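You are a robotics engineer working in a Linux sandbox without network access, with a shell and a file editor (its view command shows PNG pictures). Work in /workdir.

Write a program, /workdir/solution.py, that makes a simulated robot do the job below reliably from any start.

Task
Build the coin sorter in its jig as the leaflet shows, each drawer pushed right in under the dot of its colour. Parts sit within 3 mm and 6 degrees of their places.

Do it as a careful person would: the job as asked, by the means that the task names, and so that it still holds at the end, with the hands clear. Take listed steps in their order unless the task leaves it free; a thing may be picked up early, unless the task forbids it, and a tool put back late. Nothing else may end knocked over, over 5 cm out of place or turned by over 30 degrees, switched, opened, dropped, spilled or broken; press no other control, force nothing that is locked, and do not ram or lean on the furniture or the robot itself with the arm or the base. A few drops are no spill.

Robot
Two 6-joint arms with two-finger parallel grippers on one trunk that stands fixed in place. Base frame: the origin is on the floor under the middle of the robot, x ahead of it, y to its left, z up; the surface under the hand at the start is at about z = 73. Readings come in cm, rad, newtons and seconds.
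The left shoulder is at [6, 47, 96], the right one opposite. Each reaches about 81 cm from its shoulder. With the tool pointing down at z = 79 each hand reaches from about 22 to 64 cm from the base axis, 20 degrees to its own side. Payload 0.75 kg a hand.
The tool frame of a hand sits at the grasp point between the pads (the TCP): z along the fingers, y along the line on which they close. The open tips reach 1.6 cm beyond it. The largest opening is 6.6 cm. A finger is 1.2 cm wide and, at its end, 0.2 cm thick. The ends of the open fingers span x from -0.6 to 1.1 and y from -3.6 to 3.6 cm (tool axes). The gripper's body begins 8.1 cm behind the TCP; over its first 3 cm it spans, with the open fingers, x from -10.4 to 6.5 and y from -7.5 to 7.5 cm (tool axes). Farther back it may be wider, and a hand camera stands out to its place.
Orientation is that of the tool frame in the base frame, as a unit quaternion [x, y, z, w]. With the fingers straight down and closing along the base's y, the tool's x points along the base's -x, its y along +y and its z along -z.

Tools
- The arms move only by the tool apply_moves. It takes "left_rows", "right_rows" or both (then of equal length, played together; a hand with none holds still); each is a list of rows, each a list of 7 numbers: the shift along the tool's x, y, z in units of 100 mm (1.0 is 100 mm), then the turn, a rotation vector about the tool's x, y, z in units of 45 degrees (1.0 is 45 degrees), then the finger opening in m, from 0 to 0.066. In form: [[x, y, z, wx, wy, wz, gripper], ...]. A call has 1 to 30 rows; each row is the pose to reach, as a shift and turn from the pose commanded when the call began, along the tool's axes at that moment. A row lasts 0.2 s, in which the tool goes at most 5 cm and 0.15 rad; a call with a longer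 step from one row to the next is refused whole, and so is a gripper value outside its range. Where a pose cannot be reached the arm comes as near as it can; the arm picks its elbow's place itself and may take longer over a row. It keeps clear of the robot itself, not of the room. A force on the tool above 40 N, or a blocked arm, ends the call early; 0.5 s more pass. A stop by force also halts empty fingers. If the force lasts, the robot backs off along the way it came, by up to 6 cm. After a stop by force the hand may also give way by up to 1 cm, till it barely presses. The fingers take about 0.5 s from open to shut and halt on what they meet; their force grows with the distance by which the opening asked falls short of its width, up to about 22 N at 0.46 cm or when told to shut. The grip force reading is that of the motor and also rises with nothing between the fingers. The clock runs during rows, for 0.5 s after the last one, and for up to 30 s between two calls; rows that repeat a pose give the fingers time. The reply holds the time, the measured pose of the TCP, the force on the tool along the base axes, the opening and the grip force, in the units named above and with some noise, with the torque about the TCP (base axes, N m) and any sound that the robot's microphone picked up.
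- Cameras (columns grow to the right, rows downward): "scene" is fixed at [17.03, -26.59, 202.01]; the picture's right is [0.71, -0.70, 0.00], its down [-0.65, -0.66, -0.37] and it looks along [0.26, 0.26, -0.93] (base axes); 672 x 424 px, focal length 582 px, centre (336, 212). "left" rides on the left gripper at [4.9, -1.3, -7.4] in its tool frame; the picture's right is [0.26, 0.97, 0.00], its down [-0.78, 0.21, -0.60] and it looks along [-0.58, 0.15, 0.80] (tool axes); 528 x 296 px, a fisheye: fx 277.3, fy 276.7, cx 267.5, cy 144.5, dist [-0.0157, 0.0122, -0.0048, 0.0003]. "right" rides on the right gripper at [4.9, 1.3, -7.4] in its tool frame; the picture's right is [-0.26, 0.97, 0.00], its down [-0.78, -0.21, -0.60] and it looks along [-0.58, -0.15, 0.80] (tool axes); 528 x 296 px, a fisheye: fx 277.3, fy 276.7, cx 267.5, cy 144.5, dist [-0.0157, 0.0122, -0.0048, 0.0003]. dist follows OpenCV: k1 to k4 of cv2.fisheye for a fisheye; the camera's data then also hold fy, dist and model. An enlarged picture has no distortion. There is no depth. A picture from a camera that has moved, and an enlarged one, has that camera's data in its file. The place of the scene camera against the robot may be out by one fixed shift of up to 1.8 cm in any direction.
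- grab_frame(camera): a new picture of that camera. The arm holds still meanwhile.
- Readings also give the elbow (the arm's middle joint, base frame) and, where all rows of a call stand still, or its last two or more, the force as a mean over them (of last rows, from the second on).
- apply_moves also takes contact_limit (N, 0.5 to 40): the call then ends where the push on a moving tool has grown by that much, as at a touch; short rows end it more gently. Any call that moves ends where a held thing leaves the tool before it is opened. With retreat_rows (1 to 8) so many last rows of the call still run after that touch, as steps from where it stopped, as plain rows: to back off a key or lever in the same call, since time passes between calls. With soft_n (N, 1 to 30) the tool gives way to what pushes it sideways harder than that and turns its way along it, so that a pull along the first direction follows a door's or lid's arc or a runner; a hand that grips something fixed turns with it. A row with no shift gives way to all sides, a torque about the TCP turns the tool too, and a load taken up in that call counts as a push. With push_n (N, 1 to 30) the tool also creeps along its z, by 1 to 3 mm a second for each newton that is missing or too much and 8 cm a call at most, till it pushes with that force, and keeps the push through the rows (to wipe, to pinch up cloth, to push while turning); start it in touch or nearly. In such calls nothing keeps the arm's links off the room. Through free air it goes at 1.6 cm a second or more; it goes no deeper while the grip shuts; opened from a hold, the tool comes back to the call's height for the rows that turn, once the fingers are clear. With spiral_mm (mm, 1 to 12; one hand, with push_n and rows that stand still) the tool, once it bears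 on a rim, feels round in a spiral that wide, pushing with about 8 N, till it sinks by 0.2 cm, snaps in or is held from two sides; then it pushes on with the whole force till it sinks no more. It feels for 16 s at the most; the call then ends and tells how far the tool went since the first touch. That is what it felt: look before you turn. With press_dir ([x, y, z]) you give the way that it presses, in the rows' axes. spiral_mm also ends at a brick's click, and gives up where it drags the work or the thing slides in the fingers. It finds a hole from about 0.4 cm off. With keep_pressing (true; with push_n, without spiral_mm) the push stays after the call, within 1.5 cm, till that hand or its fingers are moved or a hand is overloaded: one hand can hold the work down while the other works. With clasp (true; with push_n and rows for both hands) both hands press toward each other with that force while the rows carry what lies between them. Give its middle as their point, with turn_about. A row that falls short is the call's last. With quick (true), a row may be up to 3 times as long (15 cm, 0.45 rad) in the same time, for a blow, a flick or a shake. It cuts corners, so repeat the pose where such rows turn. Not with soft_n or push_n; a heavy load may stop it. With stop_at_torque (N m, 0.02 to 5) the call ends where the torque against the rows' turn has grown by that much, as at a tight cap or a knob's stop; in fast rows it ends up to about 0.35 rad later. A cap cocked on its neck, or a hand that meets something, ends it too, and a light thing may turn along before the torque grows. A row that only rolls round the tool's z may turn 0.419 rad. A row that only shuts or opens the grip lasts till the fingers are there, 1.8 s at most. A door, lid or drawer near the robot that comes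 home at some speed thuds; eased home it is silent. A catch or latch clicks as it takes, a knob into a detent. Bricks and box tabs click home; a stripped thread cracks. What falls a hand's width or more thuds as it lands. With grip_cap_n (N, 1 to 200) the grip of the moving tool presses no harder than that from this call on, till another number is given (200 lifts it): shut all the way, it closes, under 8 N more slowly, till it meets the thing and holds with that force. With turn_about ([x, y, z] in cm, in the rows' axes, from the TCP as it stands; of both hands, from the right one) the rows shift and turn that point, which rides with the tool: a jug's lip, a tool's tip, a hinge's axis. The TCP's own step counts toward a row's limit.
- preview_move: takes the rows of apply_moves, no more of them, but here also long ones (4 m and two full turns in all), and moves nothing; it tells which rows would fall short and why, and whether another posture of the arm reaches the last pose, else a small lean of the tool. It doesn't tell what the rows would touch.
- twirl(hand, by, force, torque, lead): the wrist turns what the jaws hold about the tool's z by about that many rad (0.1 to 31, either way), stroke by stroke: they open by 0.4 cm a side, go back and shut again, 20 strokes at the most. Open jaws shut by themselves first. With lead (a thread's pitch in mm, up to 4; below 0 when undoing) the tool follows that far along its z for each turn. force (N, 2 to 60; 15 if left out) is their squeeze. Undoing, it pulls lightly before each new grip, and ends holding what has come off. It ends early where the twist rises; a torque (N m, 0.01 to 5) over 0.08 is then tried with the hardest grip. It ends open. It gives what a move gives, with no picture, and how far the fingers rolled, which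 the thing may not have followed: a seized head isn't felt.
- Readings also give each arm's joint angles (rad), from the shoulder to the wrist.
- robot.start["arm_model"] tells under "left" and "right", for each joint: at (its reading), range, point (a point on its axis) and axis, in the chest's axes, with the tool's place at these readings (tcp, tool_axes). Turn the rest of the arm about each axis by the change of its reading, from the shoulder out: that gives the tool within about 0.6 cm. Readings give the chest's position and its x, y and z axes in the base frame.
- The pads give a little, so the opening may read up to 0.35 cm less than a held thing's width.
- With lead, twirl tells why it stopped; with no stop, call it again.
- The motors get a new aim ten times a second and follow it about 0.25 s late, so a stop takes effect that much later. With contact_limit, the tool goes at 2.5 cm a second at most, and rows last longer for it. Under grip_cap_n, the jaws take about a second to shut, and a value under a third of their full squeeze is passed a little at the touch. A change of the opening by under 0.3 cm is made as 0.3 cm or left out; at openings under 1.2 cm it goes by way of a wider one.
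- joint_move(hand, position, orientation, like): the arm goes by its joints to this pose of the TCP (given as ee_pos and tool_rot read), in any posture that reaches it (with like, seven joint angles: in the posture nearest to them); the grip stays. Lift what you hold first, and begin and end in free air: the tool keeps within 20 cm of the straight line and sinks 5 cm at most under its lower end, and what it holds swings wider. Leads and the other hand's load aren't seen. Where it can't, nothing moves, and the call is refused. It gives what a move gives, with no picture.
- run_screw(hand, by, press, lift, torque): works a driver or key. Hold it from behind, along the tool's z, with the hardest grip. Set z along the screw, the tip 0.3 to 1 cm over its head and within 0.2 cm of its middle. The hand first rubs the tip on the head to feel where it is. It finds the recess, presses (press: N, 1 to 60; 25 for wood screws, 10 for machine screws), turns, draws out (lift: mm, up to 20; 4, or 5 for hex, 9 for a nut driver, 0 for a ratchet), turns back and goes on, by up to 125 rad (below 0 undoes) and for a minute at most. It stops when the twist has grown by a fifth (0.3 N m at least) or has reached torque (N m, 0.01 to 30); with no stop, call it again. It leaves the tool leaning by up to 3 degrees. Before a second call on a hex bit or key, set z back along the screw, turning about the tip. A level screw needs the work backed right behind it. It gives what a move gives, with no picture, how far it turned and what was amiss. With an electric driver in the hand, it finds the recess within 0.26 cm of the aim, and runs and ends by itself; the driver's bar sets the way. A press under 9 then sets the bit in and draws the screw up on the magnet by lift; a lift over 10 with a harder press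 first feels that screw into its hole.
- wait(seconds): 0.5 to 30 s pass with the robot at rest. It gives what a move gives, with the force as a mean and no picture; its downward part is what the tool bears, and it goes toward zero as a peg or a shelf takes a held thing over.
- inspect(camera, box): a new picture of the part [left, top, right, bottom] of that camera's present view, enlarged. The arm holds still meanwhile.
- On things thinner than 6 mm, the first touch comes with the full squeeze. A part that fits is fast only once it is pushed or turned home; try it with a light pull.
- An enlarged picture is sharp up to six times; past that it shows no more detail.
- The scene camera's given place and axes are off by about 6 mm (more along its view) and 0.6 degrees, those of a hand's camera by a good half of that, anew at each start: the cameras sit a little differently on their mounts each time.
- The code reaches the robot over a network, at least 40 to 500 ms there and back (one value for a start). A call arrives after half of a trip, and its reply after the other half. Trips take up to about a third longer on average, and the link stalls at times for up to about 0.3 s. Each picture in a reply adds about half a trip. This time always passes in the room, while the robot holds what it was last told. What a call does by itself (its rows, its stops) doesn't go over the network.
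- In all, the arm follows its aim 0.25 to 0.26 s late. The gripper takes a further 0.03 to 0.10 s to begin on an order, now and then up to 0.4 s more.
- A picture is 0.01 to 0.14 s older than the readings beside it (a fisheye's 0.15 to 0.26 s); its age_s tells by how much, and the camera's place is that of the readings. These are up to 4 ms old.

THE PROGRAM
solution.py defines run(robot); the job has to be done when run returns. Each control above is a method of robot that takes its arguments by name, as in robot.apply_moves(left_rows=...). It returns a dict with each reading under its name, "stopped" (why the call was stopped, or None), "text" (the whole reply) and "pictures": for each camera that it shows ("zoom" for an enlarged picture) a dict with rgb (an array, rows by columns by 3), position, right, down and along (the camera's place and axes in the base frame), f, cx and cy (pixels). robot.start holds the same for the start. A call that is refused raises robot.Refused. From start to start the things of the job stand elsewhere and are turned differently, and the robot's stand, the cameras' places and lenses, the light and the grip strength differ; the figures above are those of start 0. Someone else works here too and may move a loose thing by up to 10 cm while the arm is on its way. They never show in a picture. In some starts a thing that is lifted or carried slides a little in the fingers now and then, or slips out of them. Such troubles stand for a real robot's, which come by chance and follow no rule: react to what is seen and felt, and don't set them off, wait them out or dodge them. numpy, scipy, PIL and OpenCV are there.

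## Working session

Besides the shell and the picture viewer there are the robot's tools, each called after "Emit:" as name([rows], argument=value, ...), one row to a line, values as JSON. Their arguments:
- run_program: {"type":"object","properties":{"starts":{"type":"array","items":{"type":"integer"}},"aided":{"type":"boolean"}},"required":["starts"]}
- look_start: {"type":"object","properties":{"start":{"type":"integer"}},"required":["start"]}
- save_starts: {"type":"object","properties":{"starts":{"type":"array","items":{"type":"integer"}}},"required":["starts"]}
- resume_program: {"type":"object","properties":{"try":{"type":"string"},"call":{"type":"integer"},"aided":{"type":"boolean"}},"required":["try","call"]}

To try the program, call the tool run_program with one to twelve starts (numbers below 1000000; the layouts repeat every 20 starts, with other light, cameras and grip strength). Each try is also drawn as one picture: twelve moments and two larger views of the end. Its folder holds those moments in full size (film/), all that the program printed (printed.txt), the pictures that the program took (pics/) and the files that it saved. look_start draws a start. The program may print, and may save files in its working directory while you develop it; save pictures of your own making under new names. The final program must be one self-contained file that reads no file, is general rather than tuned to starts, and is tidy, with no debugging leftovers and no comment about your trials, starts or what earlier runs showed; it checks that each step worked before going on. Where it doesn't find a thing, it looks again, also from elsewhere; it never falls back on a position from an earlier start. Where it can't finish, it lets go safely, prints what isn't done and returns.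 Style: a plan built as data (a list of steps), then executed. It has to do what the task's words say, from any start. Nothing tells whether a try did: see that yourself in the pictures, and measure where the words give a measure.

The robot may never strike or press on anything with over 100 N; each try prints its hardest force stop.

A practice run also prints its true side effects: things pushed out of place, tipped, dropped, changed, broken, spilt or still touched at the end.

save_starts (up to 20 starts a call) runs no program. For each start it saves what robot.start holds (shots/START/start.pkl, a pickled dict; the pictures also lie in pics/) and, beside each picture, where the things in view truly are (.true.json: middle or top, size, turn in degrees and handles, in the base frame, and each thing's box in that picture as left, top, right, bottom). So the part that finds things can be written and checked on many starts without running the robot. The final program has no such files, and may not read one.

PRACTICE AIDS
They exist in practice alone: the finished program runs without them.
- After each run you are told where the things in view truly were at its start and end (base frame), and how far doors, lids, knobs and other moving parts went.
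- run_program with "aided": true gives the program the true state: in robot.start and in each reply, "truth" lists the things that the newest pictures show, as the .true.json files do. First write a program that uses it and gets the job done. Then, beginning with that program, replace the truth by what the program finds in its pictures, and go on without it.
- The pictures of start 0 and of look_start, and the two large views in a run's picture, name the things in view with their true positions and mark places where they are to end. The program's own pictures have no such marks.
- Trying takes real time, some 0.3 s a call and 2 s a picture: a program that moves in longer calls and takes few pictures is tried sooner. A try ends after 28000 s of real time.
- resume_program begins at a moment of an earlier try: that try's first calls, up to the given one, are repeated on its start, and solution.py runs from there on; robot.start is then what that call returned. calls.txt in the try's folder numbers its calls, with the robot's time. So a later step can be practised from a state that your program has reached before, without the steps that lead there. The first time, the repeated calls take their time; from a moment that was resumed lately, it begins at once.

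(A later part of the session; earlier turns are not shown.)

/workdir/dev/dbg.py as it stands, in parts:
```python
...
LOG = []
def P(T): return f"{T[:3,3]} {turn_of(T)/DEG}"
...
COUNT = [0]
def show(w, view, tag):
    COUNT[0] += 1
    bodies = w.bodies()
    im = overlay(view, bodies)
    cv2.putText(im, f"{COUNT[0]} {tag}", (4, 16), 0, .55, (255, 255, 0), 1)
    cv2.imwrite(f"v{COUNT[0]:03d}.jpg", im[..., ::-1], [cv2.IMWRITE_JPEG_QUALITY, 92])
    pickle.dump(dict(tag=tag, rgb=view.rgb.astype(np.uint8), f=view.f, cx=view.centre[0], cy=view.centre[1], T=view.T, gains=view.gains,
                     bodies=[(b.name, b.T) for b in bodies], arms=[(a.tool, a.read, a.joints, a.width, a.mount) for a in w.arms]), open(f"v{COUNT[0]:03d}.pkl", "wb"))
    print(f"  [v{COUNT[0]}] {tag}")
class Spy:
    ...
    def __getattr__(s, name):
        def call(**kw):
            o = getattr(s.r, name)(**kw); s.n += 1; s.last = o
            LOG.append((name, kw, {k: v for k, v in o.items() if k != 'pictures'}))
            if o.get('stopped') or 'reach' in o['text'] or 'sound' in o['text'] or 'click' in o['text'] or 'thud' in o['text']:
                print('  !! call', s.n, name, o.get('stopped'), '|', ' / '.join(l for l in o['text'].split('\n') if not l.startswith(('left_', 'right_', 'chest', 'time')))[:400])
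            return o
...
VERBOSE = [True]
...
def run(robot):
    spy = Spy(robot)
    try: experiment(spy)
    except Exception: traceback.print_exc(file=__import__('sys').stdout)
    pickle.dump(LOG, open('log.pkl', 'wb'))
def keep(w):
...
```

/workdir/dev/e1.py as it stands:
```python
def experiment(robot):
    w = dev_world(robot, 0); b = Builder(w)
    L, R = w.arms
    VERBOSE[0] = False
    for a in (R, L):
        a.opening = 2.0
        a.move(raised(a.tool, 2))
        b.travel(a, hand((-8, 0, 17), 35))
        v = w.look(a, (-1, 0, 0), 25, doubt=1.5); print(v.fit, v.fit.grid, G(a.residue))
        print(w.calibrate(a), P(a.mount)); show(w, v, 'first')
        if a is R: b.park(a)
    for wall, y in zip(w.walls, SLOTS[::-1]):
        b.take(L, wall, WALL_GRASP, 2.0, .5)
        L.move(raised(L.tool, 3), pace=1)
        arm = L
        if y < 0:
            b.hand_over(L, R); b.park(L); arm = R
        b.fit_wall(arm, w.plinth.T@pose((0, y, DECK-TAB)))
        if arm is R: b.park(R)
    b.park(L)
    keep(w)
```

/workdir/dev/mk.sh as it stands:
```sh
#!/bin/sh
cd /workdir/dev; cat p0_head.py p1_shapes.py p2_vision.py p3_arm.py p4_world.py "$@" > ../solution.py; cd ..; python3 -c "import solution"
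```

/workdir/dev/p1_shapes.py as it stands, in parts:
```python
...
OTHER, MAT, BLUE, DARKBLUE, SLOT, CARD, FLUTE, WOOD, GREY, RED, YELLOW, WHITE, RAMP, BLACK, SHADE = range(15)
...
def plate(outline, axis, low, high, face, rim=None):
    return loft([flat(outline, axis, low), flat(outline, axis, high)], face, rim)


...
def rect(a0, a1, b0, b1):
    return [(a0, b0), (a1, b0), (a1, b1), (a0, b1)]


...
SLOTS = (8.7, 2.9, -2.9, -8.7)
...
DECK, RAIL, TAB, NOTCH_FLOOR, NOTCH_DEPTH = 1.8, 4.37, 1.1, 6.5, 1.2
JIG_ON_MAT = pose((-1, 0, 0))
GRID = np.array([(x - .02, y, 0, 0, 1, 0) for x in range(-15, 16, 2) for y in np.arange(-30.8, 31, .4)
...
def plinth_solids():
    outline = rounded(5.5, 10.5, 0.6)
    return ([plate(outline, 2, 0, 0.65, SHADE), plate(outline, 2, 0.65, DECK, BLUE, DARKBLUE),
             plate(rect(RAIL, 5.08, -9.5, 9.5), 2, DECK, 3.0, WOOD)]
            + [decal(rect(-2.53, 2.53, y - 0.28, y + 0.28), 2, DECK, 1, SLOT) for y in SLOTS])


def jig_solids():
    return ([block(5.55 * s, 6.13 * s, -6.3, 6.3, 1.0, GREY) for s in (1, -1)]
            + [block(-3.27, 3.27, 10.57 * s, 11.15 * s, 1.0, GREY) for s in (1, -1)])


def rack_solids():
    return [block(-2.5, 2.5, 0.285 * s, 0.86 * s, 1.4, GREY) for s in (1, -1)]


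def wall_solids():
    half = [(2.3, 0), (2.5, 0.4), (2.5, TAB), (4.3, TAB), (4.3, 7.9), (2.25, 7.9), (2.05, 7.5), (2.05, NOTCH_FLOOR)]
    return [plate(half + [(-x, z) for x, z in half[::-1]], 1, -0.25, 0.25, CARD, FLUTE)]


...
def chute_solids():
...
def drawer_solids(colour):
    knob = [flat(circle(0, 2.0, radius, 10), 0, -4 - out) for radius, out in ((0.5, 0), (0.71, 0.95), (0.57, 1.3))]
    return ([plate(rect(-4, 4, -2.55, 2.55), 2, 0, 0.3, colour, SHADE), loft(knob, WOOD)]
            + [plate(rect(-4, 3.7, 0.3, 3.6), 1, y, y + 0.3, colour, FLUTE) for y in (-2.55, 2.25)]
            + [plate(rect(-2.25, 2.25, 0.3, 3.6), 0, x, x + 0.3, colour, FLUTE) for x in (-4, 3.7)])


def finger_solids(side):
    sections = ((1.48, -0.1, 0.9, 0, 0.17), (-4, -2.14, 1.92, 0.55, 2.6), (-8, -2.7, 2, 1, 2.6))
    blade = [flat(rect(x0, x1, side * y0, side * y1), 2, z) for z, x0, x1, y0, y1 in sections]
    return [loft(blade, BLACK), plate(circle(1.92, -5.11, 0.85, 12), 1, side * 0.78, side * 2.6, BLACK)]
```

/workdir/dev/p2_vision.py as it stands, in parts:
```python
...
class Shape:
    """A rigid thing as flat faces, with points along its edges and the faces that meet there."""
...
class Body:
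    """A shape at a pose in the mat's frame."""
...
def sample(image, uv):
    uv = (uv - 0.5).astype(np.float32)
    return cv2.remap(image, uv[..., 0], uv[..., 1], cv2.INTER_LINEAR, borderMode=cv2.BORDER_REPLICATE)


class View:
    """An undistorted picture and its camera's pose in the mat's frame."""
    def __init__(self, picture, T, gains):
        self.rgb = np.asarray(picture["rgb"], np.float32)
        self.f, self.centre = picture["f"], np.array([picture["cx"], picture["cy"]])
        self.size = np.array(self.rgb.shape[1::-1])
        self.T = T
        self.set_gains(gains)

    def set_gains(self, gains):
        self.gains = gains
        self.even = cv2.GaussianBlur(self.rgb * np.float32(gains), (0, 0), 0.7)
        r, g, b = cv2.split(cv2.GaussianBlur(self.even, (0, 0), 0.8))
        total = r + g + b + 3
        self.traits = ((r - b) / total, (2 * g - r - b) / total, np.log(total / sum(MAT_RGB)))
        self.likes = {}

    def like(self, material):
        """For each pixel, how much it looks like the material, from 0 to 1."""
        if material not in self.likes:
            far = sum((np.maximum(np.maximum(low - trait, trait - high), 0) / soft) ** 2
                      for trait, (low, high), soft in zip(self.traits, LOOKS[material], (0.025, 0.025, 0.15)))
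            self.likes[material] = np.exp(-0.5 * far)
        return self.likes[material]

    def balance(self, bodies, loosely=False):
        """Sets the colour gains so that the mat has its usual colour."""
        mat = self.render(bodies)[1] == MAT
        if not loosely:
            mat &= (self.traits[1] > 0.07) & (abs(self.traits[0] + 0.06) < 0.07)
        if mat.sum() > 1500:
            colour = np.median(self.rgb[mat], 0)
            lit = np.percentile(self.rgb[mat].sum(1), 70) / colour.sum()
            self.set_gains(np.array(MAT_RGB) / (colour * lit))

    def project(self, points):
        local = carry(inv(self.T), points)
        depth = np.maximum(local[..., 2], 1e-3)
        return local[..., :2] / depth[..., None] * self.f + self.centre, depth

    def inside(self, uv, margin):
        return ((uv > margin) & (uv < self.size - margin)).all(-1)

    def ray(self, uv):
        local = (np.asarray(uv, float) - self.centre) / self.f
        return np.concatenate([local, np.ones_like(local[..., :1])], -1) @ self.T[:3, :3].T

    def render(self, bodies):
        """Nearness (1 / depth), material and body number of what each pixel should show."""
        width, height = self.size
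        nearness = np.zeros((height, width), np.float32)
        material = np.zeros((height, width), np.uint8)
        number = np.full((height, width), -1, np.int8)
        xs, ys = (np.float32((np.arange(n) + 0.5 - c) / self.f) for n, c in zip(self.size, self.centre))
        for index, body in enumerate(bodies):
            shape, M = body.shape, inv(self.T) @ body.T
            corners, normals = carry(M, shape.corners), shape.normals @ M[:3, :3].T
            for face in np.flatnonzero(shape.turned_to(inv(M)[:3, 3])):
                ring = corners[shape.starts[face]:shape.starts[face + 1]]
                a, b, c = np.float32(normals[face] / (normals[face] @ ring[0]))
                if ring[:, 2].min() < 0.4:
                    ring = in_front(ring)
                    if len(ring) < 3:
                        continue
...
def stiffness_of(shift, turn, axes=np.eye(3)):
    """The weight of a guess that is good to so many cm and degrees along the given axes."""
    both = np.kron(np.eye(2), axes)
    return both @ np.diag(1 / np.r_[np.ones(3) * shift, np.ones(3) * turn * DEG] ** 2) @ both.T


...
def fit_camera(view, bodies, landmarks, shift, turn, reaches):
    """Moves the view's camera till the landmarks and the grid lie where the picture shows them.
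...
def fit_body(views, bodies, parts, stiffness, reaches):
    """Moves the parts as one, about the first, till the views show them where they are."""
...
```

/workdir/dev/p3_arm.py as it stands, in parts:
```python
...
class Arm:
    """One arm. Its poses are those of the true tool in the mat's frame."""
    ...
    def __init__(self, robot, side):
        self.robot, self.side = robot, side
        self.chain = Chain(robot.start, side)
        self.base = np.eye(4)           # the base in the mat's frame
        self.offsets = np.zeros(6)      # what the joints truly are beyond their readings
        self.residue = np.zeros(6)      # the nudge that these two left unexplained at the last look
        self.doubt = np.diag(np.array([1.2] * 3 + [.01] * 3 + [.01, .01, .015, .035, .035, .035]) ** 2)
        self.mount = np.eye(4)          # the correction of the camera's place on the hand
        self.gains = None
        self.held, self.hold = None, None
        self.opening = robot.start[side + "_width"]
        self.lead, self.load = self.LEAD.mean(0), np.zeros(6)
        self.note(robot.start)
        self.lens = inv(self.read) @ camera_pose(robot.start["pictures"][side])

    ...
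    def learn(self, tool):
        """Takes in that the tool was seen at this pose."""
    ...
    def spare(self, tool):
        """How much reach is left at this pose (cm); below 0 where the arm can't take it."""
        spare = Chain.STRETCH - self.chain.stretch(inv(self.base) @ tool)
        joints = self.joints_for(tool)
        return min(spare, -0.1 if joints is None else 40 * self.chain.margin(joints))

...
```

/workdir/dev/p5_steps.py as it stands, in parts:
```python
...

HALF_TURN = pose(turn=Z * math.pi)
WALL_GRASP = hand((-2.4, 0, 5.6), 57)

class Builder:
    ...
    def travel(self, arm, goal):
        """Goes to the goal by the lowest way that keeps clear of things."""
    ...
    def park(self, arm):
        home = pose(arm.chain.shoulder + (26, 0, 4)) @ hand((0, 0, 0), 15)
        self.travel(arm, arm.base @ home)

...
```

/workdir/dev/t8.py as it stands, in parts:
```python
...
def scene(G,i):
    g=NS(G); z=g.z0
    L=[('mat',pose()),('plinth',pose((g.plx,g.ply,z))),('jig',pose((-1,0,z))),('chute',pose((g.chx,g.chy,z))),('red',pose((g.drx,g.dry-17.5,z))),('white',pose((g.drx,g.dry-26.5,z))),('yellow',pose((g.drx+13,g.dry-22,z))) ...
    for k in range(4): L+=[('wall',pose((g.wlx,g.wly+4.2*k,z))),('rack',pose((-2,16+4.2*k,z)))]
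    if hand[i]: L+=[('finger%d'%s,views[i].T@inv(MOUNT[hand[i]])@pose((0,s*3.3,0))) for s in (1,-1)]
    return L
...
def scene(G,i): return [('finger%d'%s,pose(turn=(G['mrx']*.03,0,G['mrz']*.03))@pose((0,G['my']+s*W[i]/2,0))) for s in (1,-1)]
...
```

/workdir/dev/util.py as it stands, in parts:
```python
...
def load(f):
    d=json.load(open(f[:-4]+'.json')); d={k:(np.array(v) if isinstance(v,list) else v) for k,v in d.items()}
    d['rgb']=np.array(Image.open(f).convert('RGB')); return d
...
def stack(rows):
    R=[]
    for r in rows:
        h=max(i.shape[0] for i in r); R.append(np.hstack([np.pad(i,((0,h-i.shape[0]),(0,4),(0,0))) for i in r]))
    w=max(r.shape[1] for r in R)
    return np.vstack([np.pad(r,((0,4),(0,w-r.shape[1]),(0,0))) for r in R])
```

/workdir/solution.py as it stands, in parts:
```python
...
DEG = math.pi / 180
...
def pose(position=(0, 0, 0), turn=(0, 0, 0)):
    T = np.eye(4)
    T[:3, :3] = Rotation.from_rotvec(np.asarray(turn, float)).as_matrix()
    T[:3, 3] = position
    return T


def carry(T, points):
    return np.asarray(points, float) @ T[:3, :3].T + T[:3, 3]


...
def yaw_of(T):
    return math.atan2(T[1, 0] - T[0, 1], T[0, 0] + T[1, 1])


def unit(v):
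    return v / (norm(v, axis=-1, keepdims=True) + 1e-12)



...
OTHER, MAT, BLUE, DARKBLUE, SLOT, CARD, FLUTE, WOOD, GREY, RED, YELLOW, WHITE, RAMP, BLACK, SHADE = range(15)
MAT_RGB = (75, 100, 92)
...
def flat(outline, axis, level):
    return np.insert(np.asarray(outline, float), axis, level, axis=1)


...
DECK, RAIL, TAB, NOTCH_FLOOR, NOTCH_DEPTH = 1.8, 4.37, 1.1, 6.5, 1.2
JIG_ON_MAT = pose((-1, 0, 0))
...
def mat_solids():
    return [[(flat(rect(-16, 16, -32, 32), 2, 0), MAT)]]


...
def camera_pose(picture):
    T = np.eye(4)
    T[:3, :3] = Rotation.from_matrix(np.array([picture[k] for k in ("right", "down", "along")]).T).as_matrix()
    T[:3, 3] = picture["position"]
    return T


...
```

View /tmp/m.png

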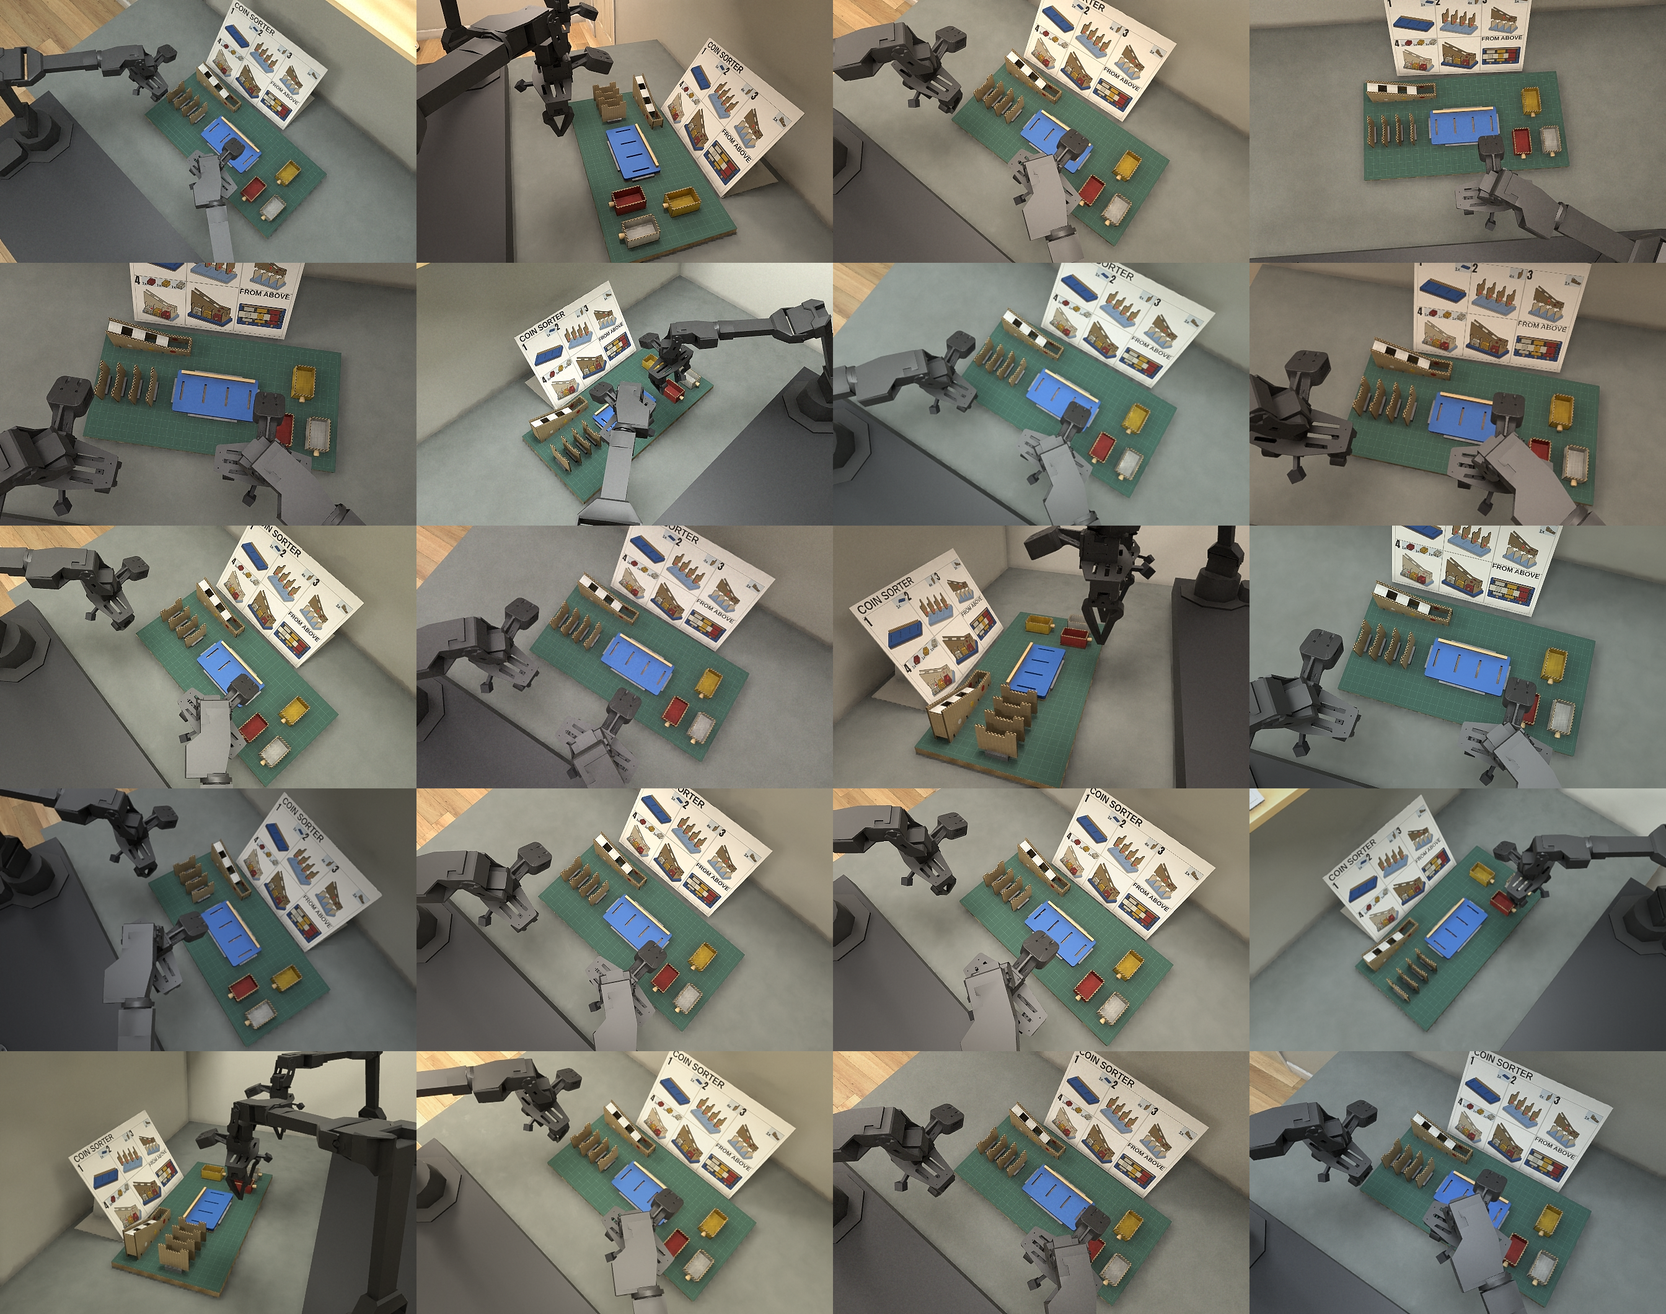

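```bash
cd /workdir/dev; python3 - <<'E'
s=open('p2_vision.py').read()
old=s[s.index("    def balance(self, bodies, loosely=False):"):s.index("    def project(self, points):")]
new='''    def balance(self, bodies=None):
        """Sets the colour gains so that the mat has its usual colour; with no bodies, the greenest part is the mat."""
        warmth, greenness, _ = self.traits
        if bodies is None:
            greenness = cv2.medianBlur(greenness * (warmth < 0.12), 5)
            mat = greenness >= np.percentile(greenness, 96)
        else:
            mat = (self.render(bodies)[1] == MAT) & (greenness > 0.07) & (abs(warmth + 0.06) < 0.07)
        if mat.sum() > 1500:
            colour = np.median(self.rgb[mat], 0)
            lit = np.percentile(self.rgb[mat].sum(1), 70) / colour.sum()
            self.set_gains(np.array(MAT_RGB) / (colour * lit))

'''
s=s.replace(old,new)
s=s.replace('''    def ray(self, uv):
        local = (np.asarray(uv, float) - self.centre) / self.f
        return np.concatenate([local, np.ones_like(local[..., :1])], -1) @ self.T[:3, :3].T

''','''    def cover(self, image, points, places, nearness=None):
        """For each place (x, y, yaw), the mean of the image over the points put there; hidden ones count 0."""
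        ground = (places[:, :1] + 1j * places[:, 1:2]) + np.exp(1j * places[:, 2:]) * (points[:, 0] + 1j * points[:, 1])
        uv, depth = self.project(np.dstack(np.broadcast_arrays(ground.real, ground.imag, points[:, 2])))
        seen = self.inside(uv, 1)
        if nearness is not None:
            seen &= sample(nearness, uv) * (depth - 0.6) < 1
        return (sample(image, uv) * seen).mean(1)

''')
s+='''

def lattice(*axes):
    return np.stack(np.meshgrid(*axes, indexing="ij"), -1).reshape(-1, len(axes))


def best_places(score, centre, span, step, count=1):
    """The few best places (x, y, yaw) within span of the centre, each as (score, pose)."""
    step = np.array(step)
    places = centre + lattice(*(np.arange(-a, a + b / 2, b) for a, b in zip(span, step)))
    scores = np.concatenate([score(some) for some in np.array_split(places, len(places) // 2000 + 1)])
    around, found = lattice(*[np.arange(-2, 3)] * 3) * step, []
    for _ in range(count):
        place = places[scores.argmax()]
        apart = np.c_[places[:, :2] - place[:2], np.angle(np.exp(1j * (places[:, 2] - place[2])))]
        scores[(abs(apart) < 2.5 * step).all(1)] = -np.inf
        for scale in (0.5, 0.25, 0.1):
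            near = place + scale * around
            place = near[score(near).argmax()]
        found.append((score(place[None])[0], pose((*place[:2], 0), Z * place[2])))
    return sorted(found, key=lambda pair: -pair[0])
'''
open('p2_vision.py','w').write(s)
E
cat > t16.py <<'E'
import sys; sys.path.insert(0,'/workdir')
from solution import *
import json, glob
mat=Shape(*mat_solids()); 
green=flat(lattice(np.arange(-15,16,3.),np.arange(-31,32,3.1)),2,0); green=green[(abs(green[:,:2]+(1,0))>(6,11)).any(1)]
blue=carry(JIG_ON_MAT,flat(lattice(np.linspace(-5,4,5),np.linspace(-10,10,9)),2,DECK))
for k in range(20):
    s=pickle.load(open(f'/workdir/shots/{k}/start.pkl','rb')); p=s['pictures']['scene']
    tr=json.load(open(glob.glob(f'/workdir/shots/{k}/pics/*scene.true.json')[0]))['things']
    c=[t['centre'] for t in tr if t['name']=='sorter board'][0]
    t=time.time()
    v=View(p,pose((0,0,-75))@camera_pose(p),np.ones(3)); v.balance()
    sc=lambda pl: v.cover(v.like(MAT),green,pl)+.5*v.cover(v.like(BLUE),blue,pl)
    (q,T),=best_places(sc,(55,0,0),(30,45,80*DEG),(3,3,10*DEG))
    print(k,round(q,2),T[:2,3]-c[:2],round(yaw_of(T)/DEG,1),v.gains,round(time.time()-t,1))
E
./mk.sh p5_steps.py dbg.py e1.py; python3 t16.py
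```

```text
0 1.03 [ 1.   -1.05] 0.0 [1.05 0.98 1.01] 0.6
1 1.15 [-0.2   1.05] 0.0 [0.95 0.97 1.07] 0.6
2 0.98 [0.7  1.95] 0.0 [0.85 0.88 0.98] 0.6
3 1.17 [ 1.  -0.7] 2.0 [0.97 0.98 1.08] 0.6
4 1.17 [ 1.3 -0.3] 2.0 [1.16 1.15 1.23] 0.6
5 0.59 [ 1.3 -2.5] 1.0 [0.87 0.83 0.86] 0.6
6 1.05 [ 1.   -1.05] 1.0 [0.91 0.84 0.88] 0.6
7 0.92 [0.25 0.2 ] 1.5 [1.03 1.07 1.2 ] 0.7
8 1.01 [-0.05 -0.3 ] 0.0 [0.84 0.81 0.9 ] 0.6
9 1.2 [-0.95  1.95] 1.0 [0.93 0.93 0.97] 0.7
10 1.07 [ 1.45 -6.  ] 2.5 [0.95 0.96 1.05] 0.7
11 1.18 [ 1.45 -1.5 ] 1.0 [1.04 0.94 0.98] 0.6
12 1.17 [0.7  0.45] 1.0 [1.26 1.18 1.18] 0.6
13 1.11 [1.   0.45] 1.0 [0.87 0.86 0.93] 0.6
14 1.13 [0.7 1.5] 1.5 [0.81 0.81 0.89] 0.6
15 1.22 [-1.55  0.1 ] 0.0 [1.04 0.96 0.97] 0.6
16 1.05 [-1.25 -0.45] 0.0 [1.   0.98 1.08] 0.7
17 0.97 [1.75 1.05] 0.0 [0.83 0.83 0.94] 0.7
18 1.06 [-0.05  1.5 ] 1.0 [0.97 0.96 1.04] 0.6
19 0.81 [-0.8  1.2] 1.0 [1.14 1.02 1.01] 0.6
```

```bash
cd /workdir/dev; python3 - <<'E'
s=open('p2_vision.py').read()
s=s.replace('''        self.T = T
        self.set_gains(gains)
''','''        self.T, self.hands = T, []
        self.set_gains(gains)
''')
s=s.replace("        for index, body in enumerate(bodies):\n            shape, M","        for index, body in enumerate(bodies + self.hands):\n            shape, M")
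s=s.replace('''    def balance(self, bodies=None):''','''    def agreement(self, material):
        """For each pixel, how much it looks like what the map of materials has there."""
        result = np.zeros(material.shape, np.float32)
        for kind in np.flatnonzero(np.bincount(material.ravel())):
            result[material == kind] = self.like(kind)[material == kind]
        return result

    def balance(self, bodies=None):''')
open('p2_vision.py','w').write(s)
E
cat > p4_world.py <<'E'


# ---------------------------------------------------------------- what the robot knows

FINGERS = {side: Shape(*finger_solids(side)) for side in (1, -1)}
PALM = Shape(plate(rect(-10.4, 6.5, -7.5, 7.5), 2, -11.1, -8.1, BLACK), plate(rect(-4, 4, -4, 4), 2, -24, -11.1, BLACK))
WALL, RACK, CHUTE = Shape(*wall_solids()), Shape(*rack_solids()), Shape(*chute_solids())
DOWN = pose(turn=(0, math.pi, 0))
HALF_TURN = pose(turn=Z * math.pi)


def hand(position, pitch=0.0, yaw=0.0):
    """A tool pose that leans from straight down toward +x by pitch, and is then turned by yaw (degrees)."""
    return pose(position, Z * yaw * DEG) @ pose(turn=-Y * pitch * DEG) @ DOWN


def raised(T, by):
    return pose(Z * by) @ T


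def backed(tool, by):
    return tool @ pose(-Z * by)


def find_mat(view, centre, span, step):
    """Where the view shows the mat with the plinth on it: how well they fit there, and their pose."""
    green = flat(lattice(np.linspace(-15, 15, 11), np.linspace(-31, 31, 21)), 2, 0)
    green = green[(abs(carry(inv(JIG_ON_MAT), green)[:, :2]) > (6, 11)).any(1)]
    blue = carry(JIG_ON_MAT, flat(lattice(np.linspace(-5.2, 4, 6), np.linspace(-10.2, 10.2, 11)), 2, DECK))
    return best_places(lambda places: view.cover(view.like(MAT), green, places)
                       + view.cover(view.like(BLUE), blue, places), centre, span, step)[0]


class Part(Body):
    """A loose piece of the kit; its pose is None while its place is not known."""

    def __init__(self, name, shape, colours):
        super().__init__(name, shape, None)
        self.colours, self.fitted = colours, False


class World:
    """The things on the mat as last seen, and the looks that keep them up to date."""

    def __init__(self, robot):
        self.robot = robot
        self.arms = [Arm(robot, side) for side in ("left", "right")]
        self.mat = Body("mat", Shape(*mat_solids()), np.eye(4))
        self.plinth = Body("plinth", Shape(*plinth_solids()), JIG_ON_MAT)
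        self.fixtures = [self.mat, self.plinth, Body("jig", Shape(*jig_solids()), JIG_ON_MAT)]
        self.chute = Part("chute", CHUTE, (CARD, RAMP))
        self.walls = [Part("wall", WALL, (CARD, FLUTE)) for _ in SLOTS]
        self.drawers = {colour: Part(name + " drawer", Shape(*drawer_solids(colour)), (colour,))
                        for colour, name in ((RED, "red"), (YELLOW, "yellow"), (WHITE, "white"))}
        self.parts = [self.chute, *self.drawers.values(), *self.walls]

    def holder(self, part):
        return next((arm for arm in self.arms if arm.held is part), None)

    def fingers(self, arm, tool):
        return [Body("finger", shape, tool @ pose(Y * side * arm.width / 2)) for side, shape in FINGERS.items()]

    def bodies(self):
        """All whose place is known, with what the hands carry brought up to date."""
        for arm in self.arms:
            if arm.held:
                arm.held.T = arm.tool @ arm.hold
        return self.fixtures + [part for part in self.parts if part.T is not None]

    def ride(self, view, looker):
        """The bodies in a view, with the looker's fingers and load placed by the view's camera."""
        bodies, view.hands = self.bodies(), []
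        for arm in self.arms:
            tool = view.T @ inv(view.on_hand) if arm is looker else arm.tool
            view.hands += self.fingers(arm, tool)
            if arm.held:
                arm.held.T = tool @ arm.hold
        return bodies

    def picture(self, arm, target, radius):
        """An undistorted view of the ball round the target."""
        way = carry(inv(arm.tool @ arm.lens), target)
        lens = self.robot.start["pictures"][arm.side]
        height, width = lens["rgb"].shape[:2]
        u, v = (lens["cx"], lens["cy"]) + lens["f"] * math.atan2(math.hypot(*way[:2]), way[2]) * unit(way[:2])
        half = min(lens["f"] * math.atan2(radius, norm(way)), width / 2 - 2)
        u, v = np.clip(u, half, width - 1 - half), np.clip(v, 8, height - 9)
        box = [u - half, v - min(v, height - 1 - v, half), u + half, v + min(v, height - 1 - v, half)]
        picture = self.robot.inspect(camera=arm.side, box=[int(k) for k in box])["pictures"]["zoom"]
        on_hand = arm.mount @ inv(arm.read) @ camera_pose(picture)
        view = View(picture, arm.tool @ on_hand, arm.gains)
        view.on_hand = on_hand
        view.balance(self.ride(view, arm))
        return view

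    def register(self, arm, view, doubt, unsure=()):
        """Fits the view's camera to the things at rest, and learns from it where the hand truly is."""
        landmarks = [body for body in self.bodies() if body not in unsure and not self.holder(body)]
        reaches = [reach for reach in (30, 14, 7, 4) if reach < max(40 * doubt, 10)]
        view.fit = fit_camera(view, lambda: self.ride(view, arm), landmarks, doubt, 3 * doubt, reaches)
        return view

    def look(self, arm, target, radius, unsure=()):
        view = self.register(arm, self.picture(arm, target, radius), 0.4, unsure)
        arm.learn(view.T @ inv(view.on_hand))
        view.balance(self.ride(view, arm))
        arm.gains = view.gains
        return view

    def locate(self, picture):
        """Places the robot against the mat by a picture of the scene camera."""
        level = pose(-Z * (TABLE + BOARD))
        view = View(picture, level @ camera_pose(picture), np.ones(3))
        view.balance()
        fit, T = find_mat(view, (55, 0, 0), (30, 45, 80 * DEG), (3, 3, 10 * DEG))
        for arm in self.arms:
            arm.base = inv(T) @ level
        return fit

    def overview(self, arm):
        """A wide view of the mat that doesn't count on the hand being just where it is thought to be."""
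        view = self.picture(arm, (-2, arm.tool[1, 3], 0), 40)
        view.balance()
        fit, T = find_mat(view, (0, 0, 0), (9, 9, 12 * DEG), (1.5, 1.5, 4 * DEG))
        view.T = inv(T) @ view.T
        if not arm.looks:
            arm.base = inv(T) @ arm.base
        view.balance(self.ride(view, arm))
        self.register(arm, view, 1.5, self.parts)
        print("overview", arm.side, round(fit, 2), P(T), view.fit, view.fit.grid, view.gains, view.f)
        arm.learn(view.T @ inv(view.on_hand))
        view.balance(self.ride(view, arm))
        arm.gains = view.gains
        return view

    def measure(self, body, views, shift, turn, reaches=(14, 7, 4)):
        """Fits a body to the views, from where it is thought to be."""
        fit = fit_body(views, self.bodies(), [body], stiffness_of(shift, turn), reaches)
        if self.holder(body):
            self.holder(body).hold = inv(self.holder(body).tool) @ body.T
        return fit

    def find(self, part, views, rests):
        """Searches the views for a part that lies in one of the given ways; tells whether it was found."""
        part.T = None
        known = self.bodies()
        maps = [view.render(known) for view in views]
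        before = [view.agreement(material) for view, (_, material, _) in zip(views, maps)]
        gains = [1.5 * np.max([view.like(colour) for colour in part.colours], 0) - old - 0.5
                 for view, old in zip(views, before)]
        gains = [(gain + cv2.dilate(gain, np.ones((5, 5), np.uint8))) / 2 for gain in gains]
        cloud = np.random.default_rng(0).permutation(part.shape.cloud)[:150]

        def score(points, places):
            def total(points, places):
                return sum(view.cover(gain, points, places, m[0]) for view, gain, m in zip(views, gains, maps))
            scores = total(points[:10], places)
            worth = scores > 0.2
            if worth.any():
                scores[worth] = total(points, places[worth])
            return scores

        guesses = [(fit, T @ rest) for rest in rests for fit, T in best_places(
            lambda places: score(carry(rest, cloud), places), (-3, 0, 0), (19, 36, math.pi), (0.8, 0.8, 15 * DEG), 6)]
        guesses.sort(key=lambda guess: -guess[0])
        best, most = None, 0
        for rough, part.T in [guess for guess in guesses[:5] if guess[0] > max(0.2, 0.6 * guesses[0][0])]:
            fit = self.measure(part, views, (0.5, 0.5, 0.03), (0.3, 0.3, 8), (7, 4))
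            gained = []
            for view, old in zip(views, before):
                _, material, number = view.render(known + [part])
                gained.append((view.agreement(material) - old)[number == len(known)])
            gained = np.concatenate(gained)
            print("   ", part.name, round(rough, 2), fit, int(gained.sum()), round(gained.mean(), 2), part.T[:3, 3], round(yaw_of(part.T) / DEG, 1))
            if gained.sum() * fit.share > most and gained.mean() > 0.3 and fit.share > 0.45:
                best, most = part.T, gained.sum() * fit.share
        part.T = best
        return best is not None

    def calibrate(self, arm):
        """Learns from the fingers in its picture how the camera sits on the hand."""
        view = self.picture(arm, carry(arm.tool, (0, 0, 0)), 4.5)
        fingers, view.hands = self.fingers(arm, arm.tool), []
        before = fingers[0].T
        across = stiffness_of((0.3, 0.3, 0.02), 0.03, view.T[:3, :3])
        fit = fit_body([view], self.bodies() + fingers, fingers, across, (40, 20, 10, 5))
        true = fingers[0].T @ inv(before) @ arm.tool
        arm.mount = inv(true) @ arm.tool @ arm.mount
        arm.learn(true)
        print("calibrate", arm.side, fit, arm.mount[:3, 3]); show(self, view, "fingers", fingers)
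        return fit

    def room(self, arm, tools, width=None, ignore=()):
        """The least distance from the hand and its load to other things, over these tool poses."""
        half = (arm.width if width is None else width) / 2
        own = [PALM.cloud[::4]] + [shape.cloud[::2] + Y * side * half for side, shape in FINGERS.items()]
        if arm.held:
            own.append(carry(arm.hold, arm.held.shape.cloud[::2]))
        points = np.vstack([carry(tool, np.vstack(own)) for tool in tools])
        things = [carry(body.T, body.shape.cloud) for body in self.bodies()[1:]
                  if body is not arm.held and body not in ignore]
        apart = cKDTree(np.vstack(things)).query(points, distance_upper_bound=4)[0].min()
        behind = (17 + 0.25 * points[:, 2] - points[:, 0]).min()  # the leaflet leans back from the board's far edge
        return min(apart, points[:, 2].min(), behind, 4)
E
python3 - <<'E'
s=open('p1_shapes.py').read()
s=s.replace("JIG_ON_MAT = pose","TABLE, BOARD = 73.0, 2.0  # the table's height, the board's thickness\nJIG_ON_MAT = pose")
open('p1_shapes.py','w').write(s)
s=open('p3_arm.py').read()
s=s.replace("self.gains = None","self.gains, self.looks = np.ones(3), 0")
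s=s.replace("np.array([1.2] * 3 + [.01] * 3 + [","np.array([2, 2, 1.2, .01, .01, .04] + [")
s=s.replace('''        self.residue = np.zeros(6)
        rates = np.kron''','''        self.residue, self.looks = np.zeros(6), self.looks + 1
        rates = np.kron''')
open('p3_arm.py','w').write(s)
s=open('p5_steps.py').read()
s=s.replace("HALF_TURN = pose(turn=Z * math.pi)\n","")
open('p5_steps.py','w').write(s)
s=open('dbg.py').read()
s=s.replace('''def show(w, view, tag):
    COUNT[0] += 1
    bodies = w.bodies()''','''def show(w, view, tag, extra=()):
    COUNT[0] += 1
    bodies = w.bodies()+list(extra)''')
a=s.index("    pickle.dump(dict(tag=tag"); b=s.index('    print(f"  [v{COUNT[0]}]')
s=s[:a]+s[b:]
s=s.replace("LOG.append((name, kw, {k: v for k, v in o.items() if k != 'pictures'}))","LOG.append((name, kw, dict(o, pictures=o.get('pictures') if name in ('inspect', 'grab_frame') else {})))")
s=s.replace("    pickle.dump(LOG, open('log.pkl', 'wb'))","    if not getattr(robot, 'replay', 0): pickle.dump((robot.start, LOG), open('log.pkl', 'wb'))")
open('dbg.py','w').write(s)
E
cat > replay.py <<'E'
"""python3 replay.py RUN: runs solution.py against the logged replies (in /tmp/replay)"""
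import sys, os, pickle, glob
sys.path.insert(0,'/workdir')
import solution
class Replay:
    replay=1
    class Refused(Exception): pass
    def __init__(s, run): s.start, s.log = pickle.load(open(glob.glob(f'/workdir/runs/{run}*/log.pkl')[0],'rb')); s.k=0
    def __getattr__(s, name):
        def call(**kw):
            if s.k>=len(s.log) or s.log[s.k][0]!=name: print('REPLAY ENDS at',s.k); raise SystemExit
            s.k+=1; return s.log[s.k-1][2]
        return call
if __name__=='__main__':
    os.makedirs('/tmp/replay',exist_ok=True); os.chdir('/tmp/replay')
    solution.run(Replay(sys.argv[1]))
E
cat > e4.py <<'E'
def experiment(robot):
    w = World(robot); b = Builder(w)
    VERBOSE[0] = False
    print('locate', w.locate(robot.start['pictures']['scene']))
    L, R = w.arms
    for a in w.arms: a.opening = 2.0
    b.park(R)
    views = []
    for a, s in ((L, 1), (R, -1)):
        for y in (8, 22):
            goal = next(T for T in (hand((-6.5, s*(y+k), 25), 25) for k in range(0, 30, 2)) if a.spare(T) > 1.5)
            b.travel(a, goal)
            views.append(w.overview(a))
        w.calibrate(a)
        b.park(a)
    t = time.time()
    if getattr(robot.r, 'replay', 0):
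        for part in w.parts: print(w.find(part, views, [np.eye(4)]), time.time()-t)
    for v in views: show(w, v, 'overview')
E
./mk.sh p5_steps.py dbg.py e4.py
```

```text
(no output)
```

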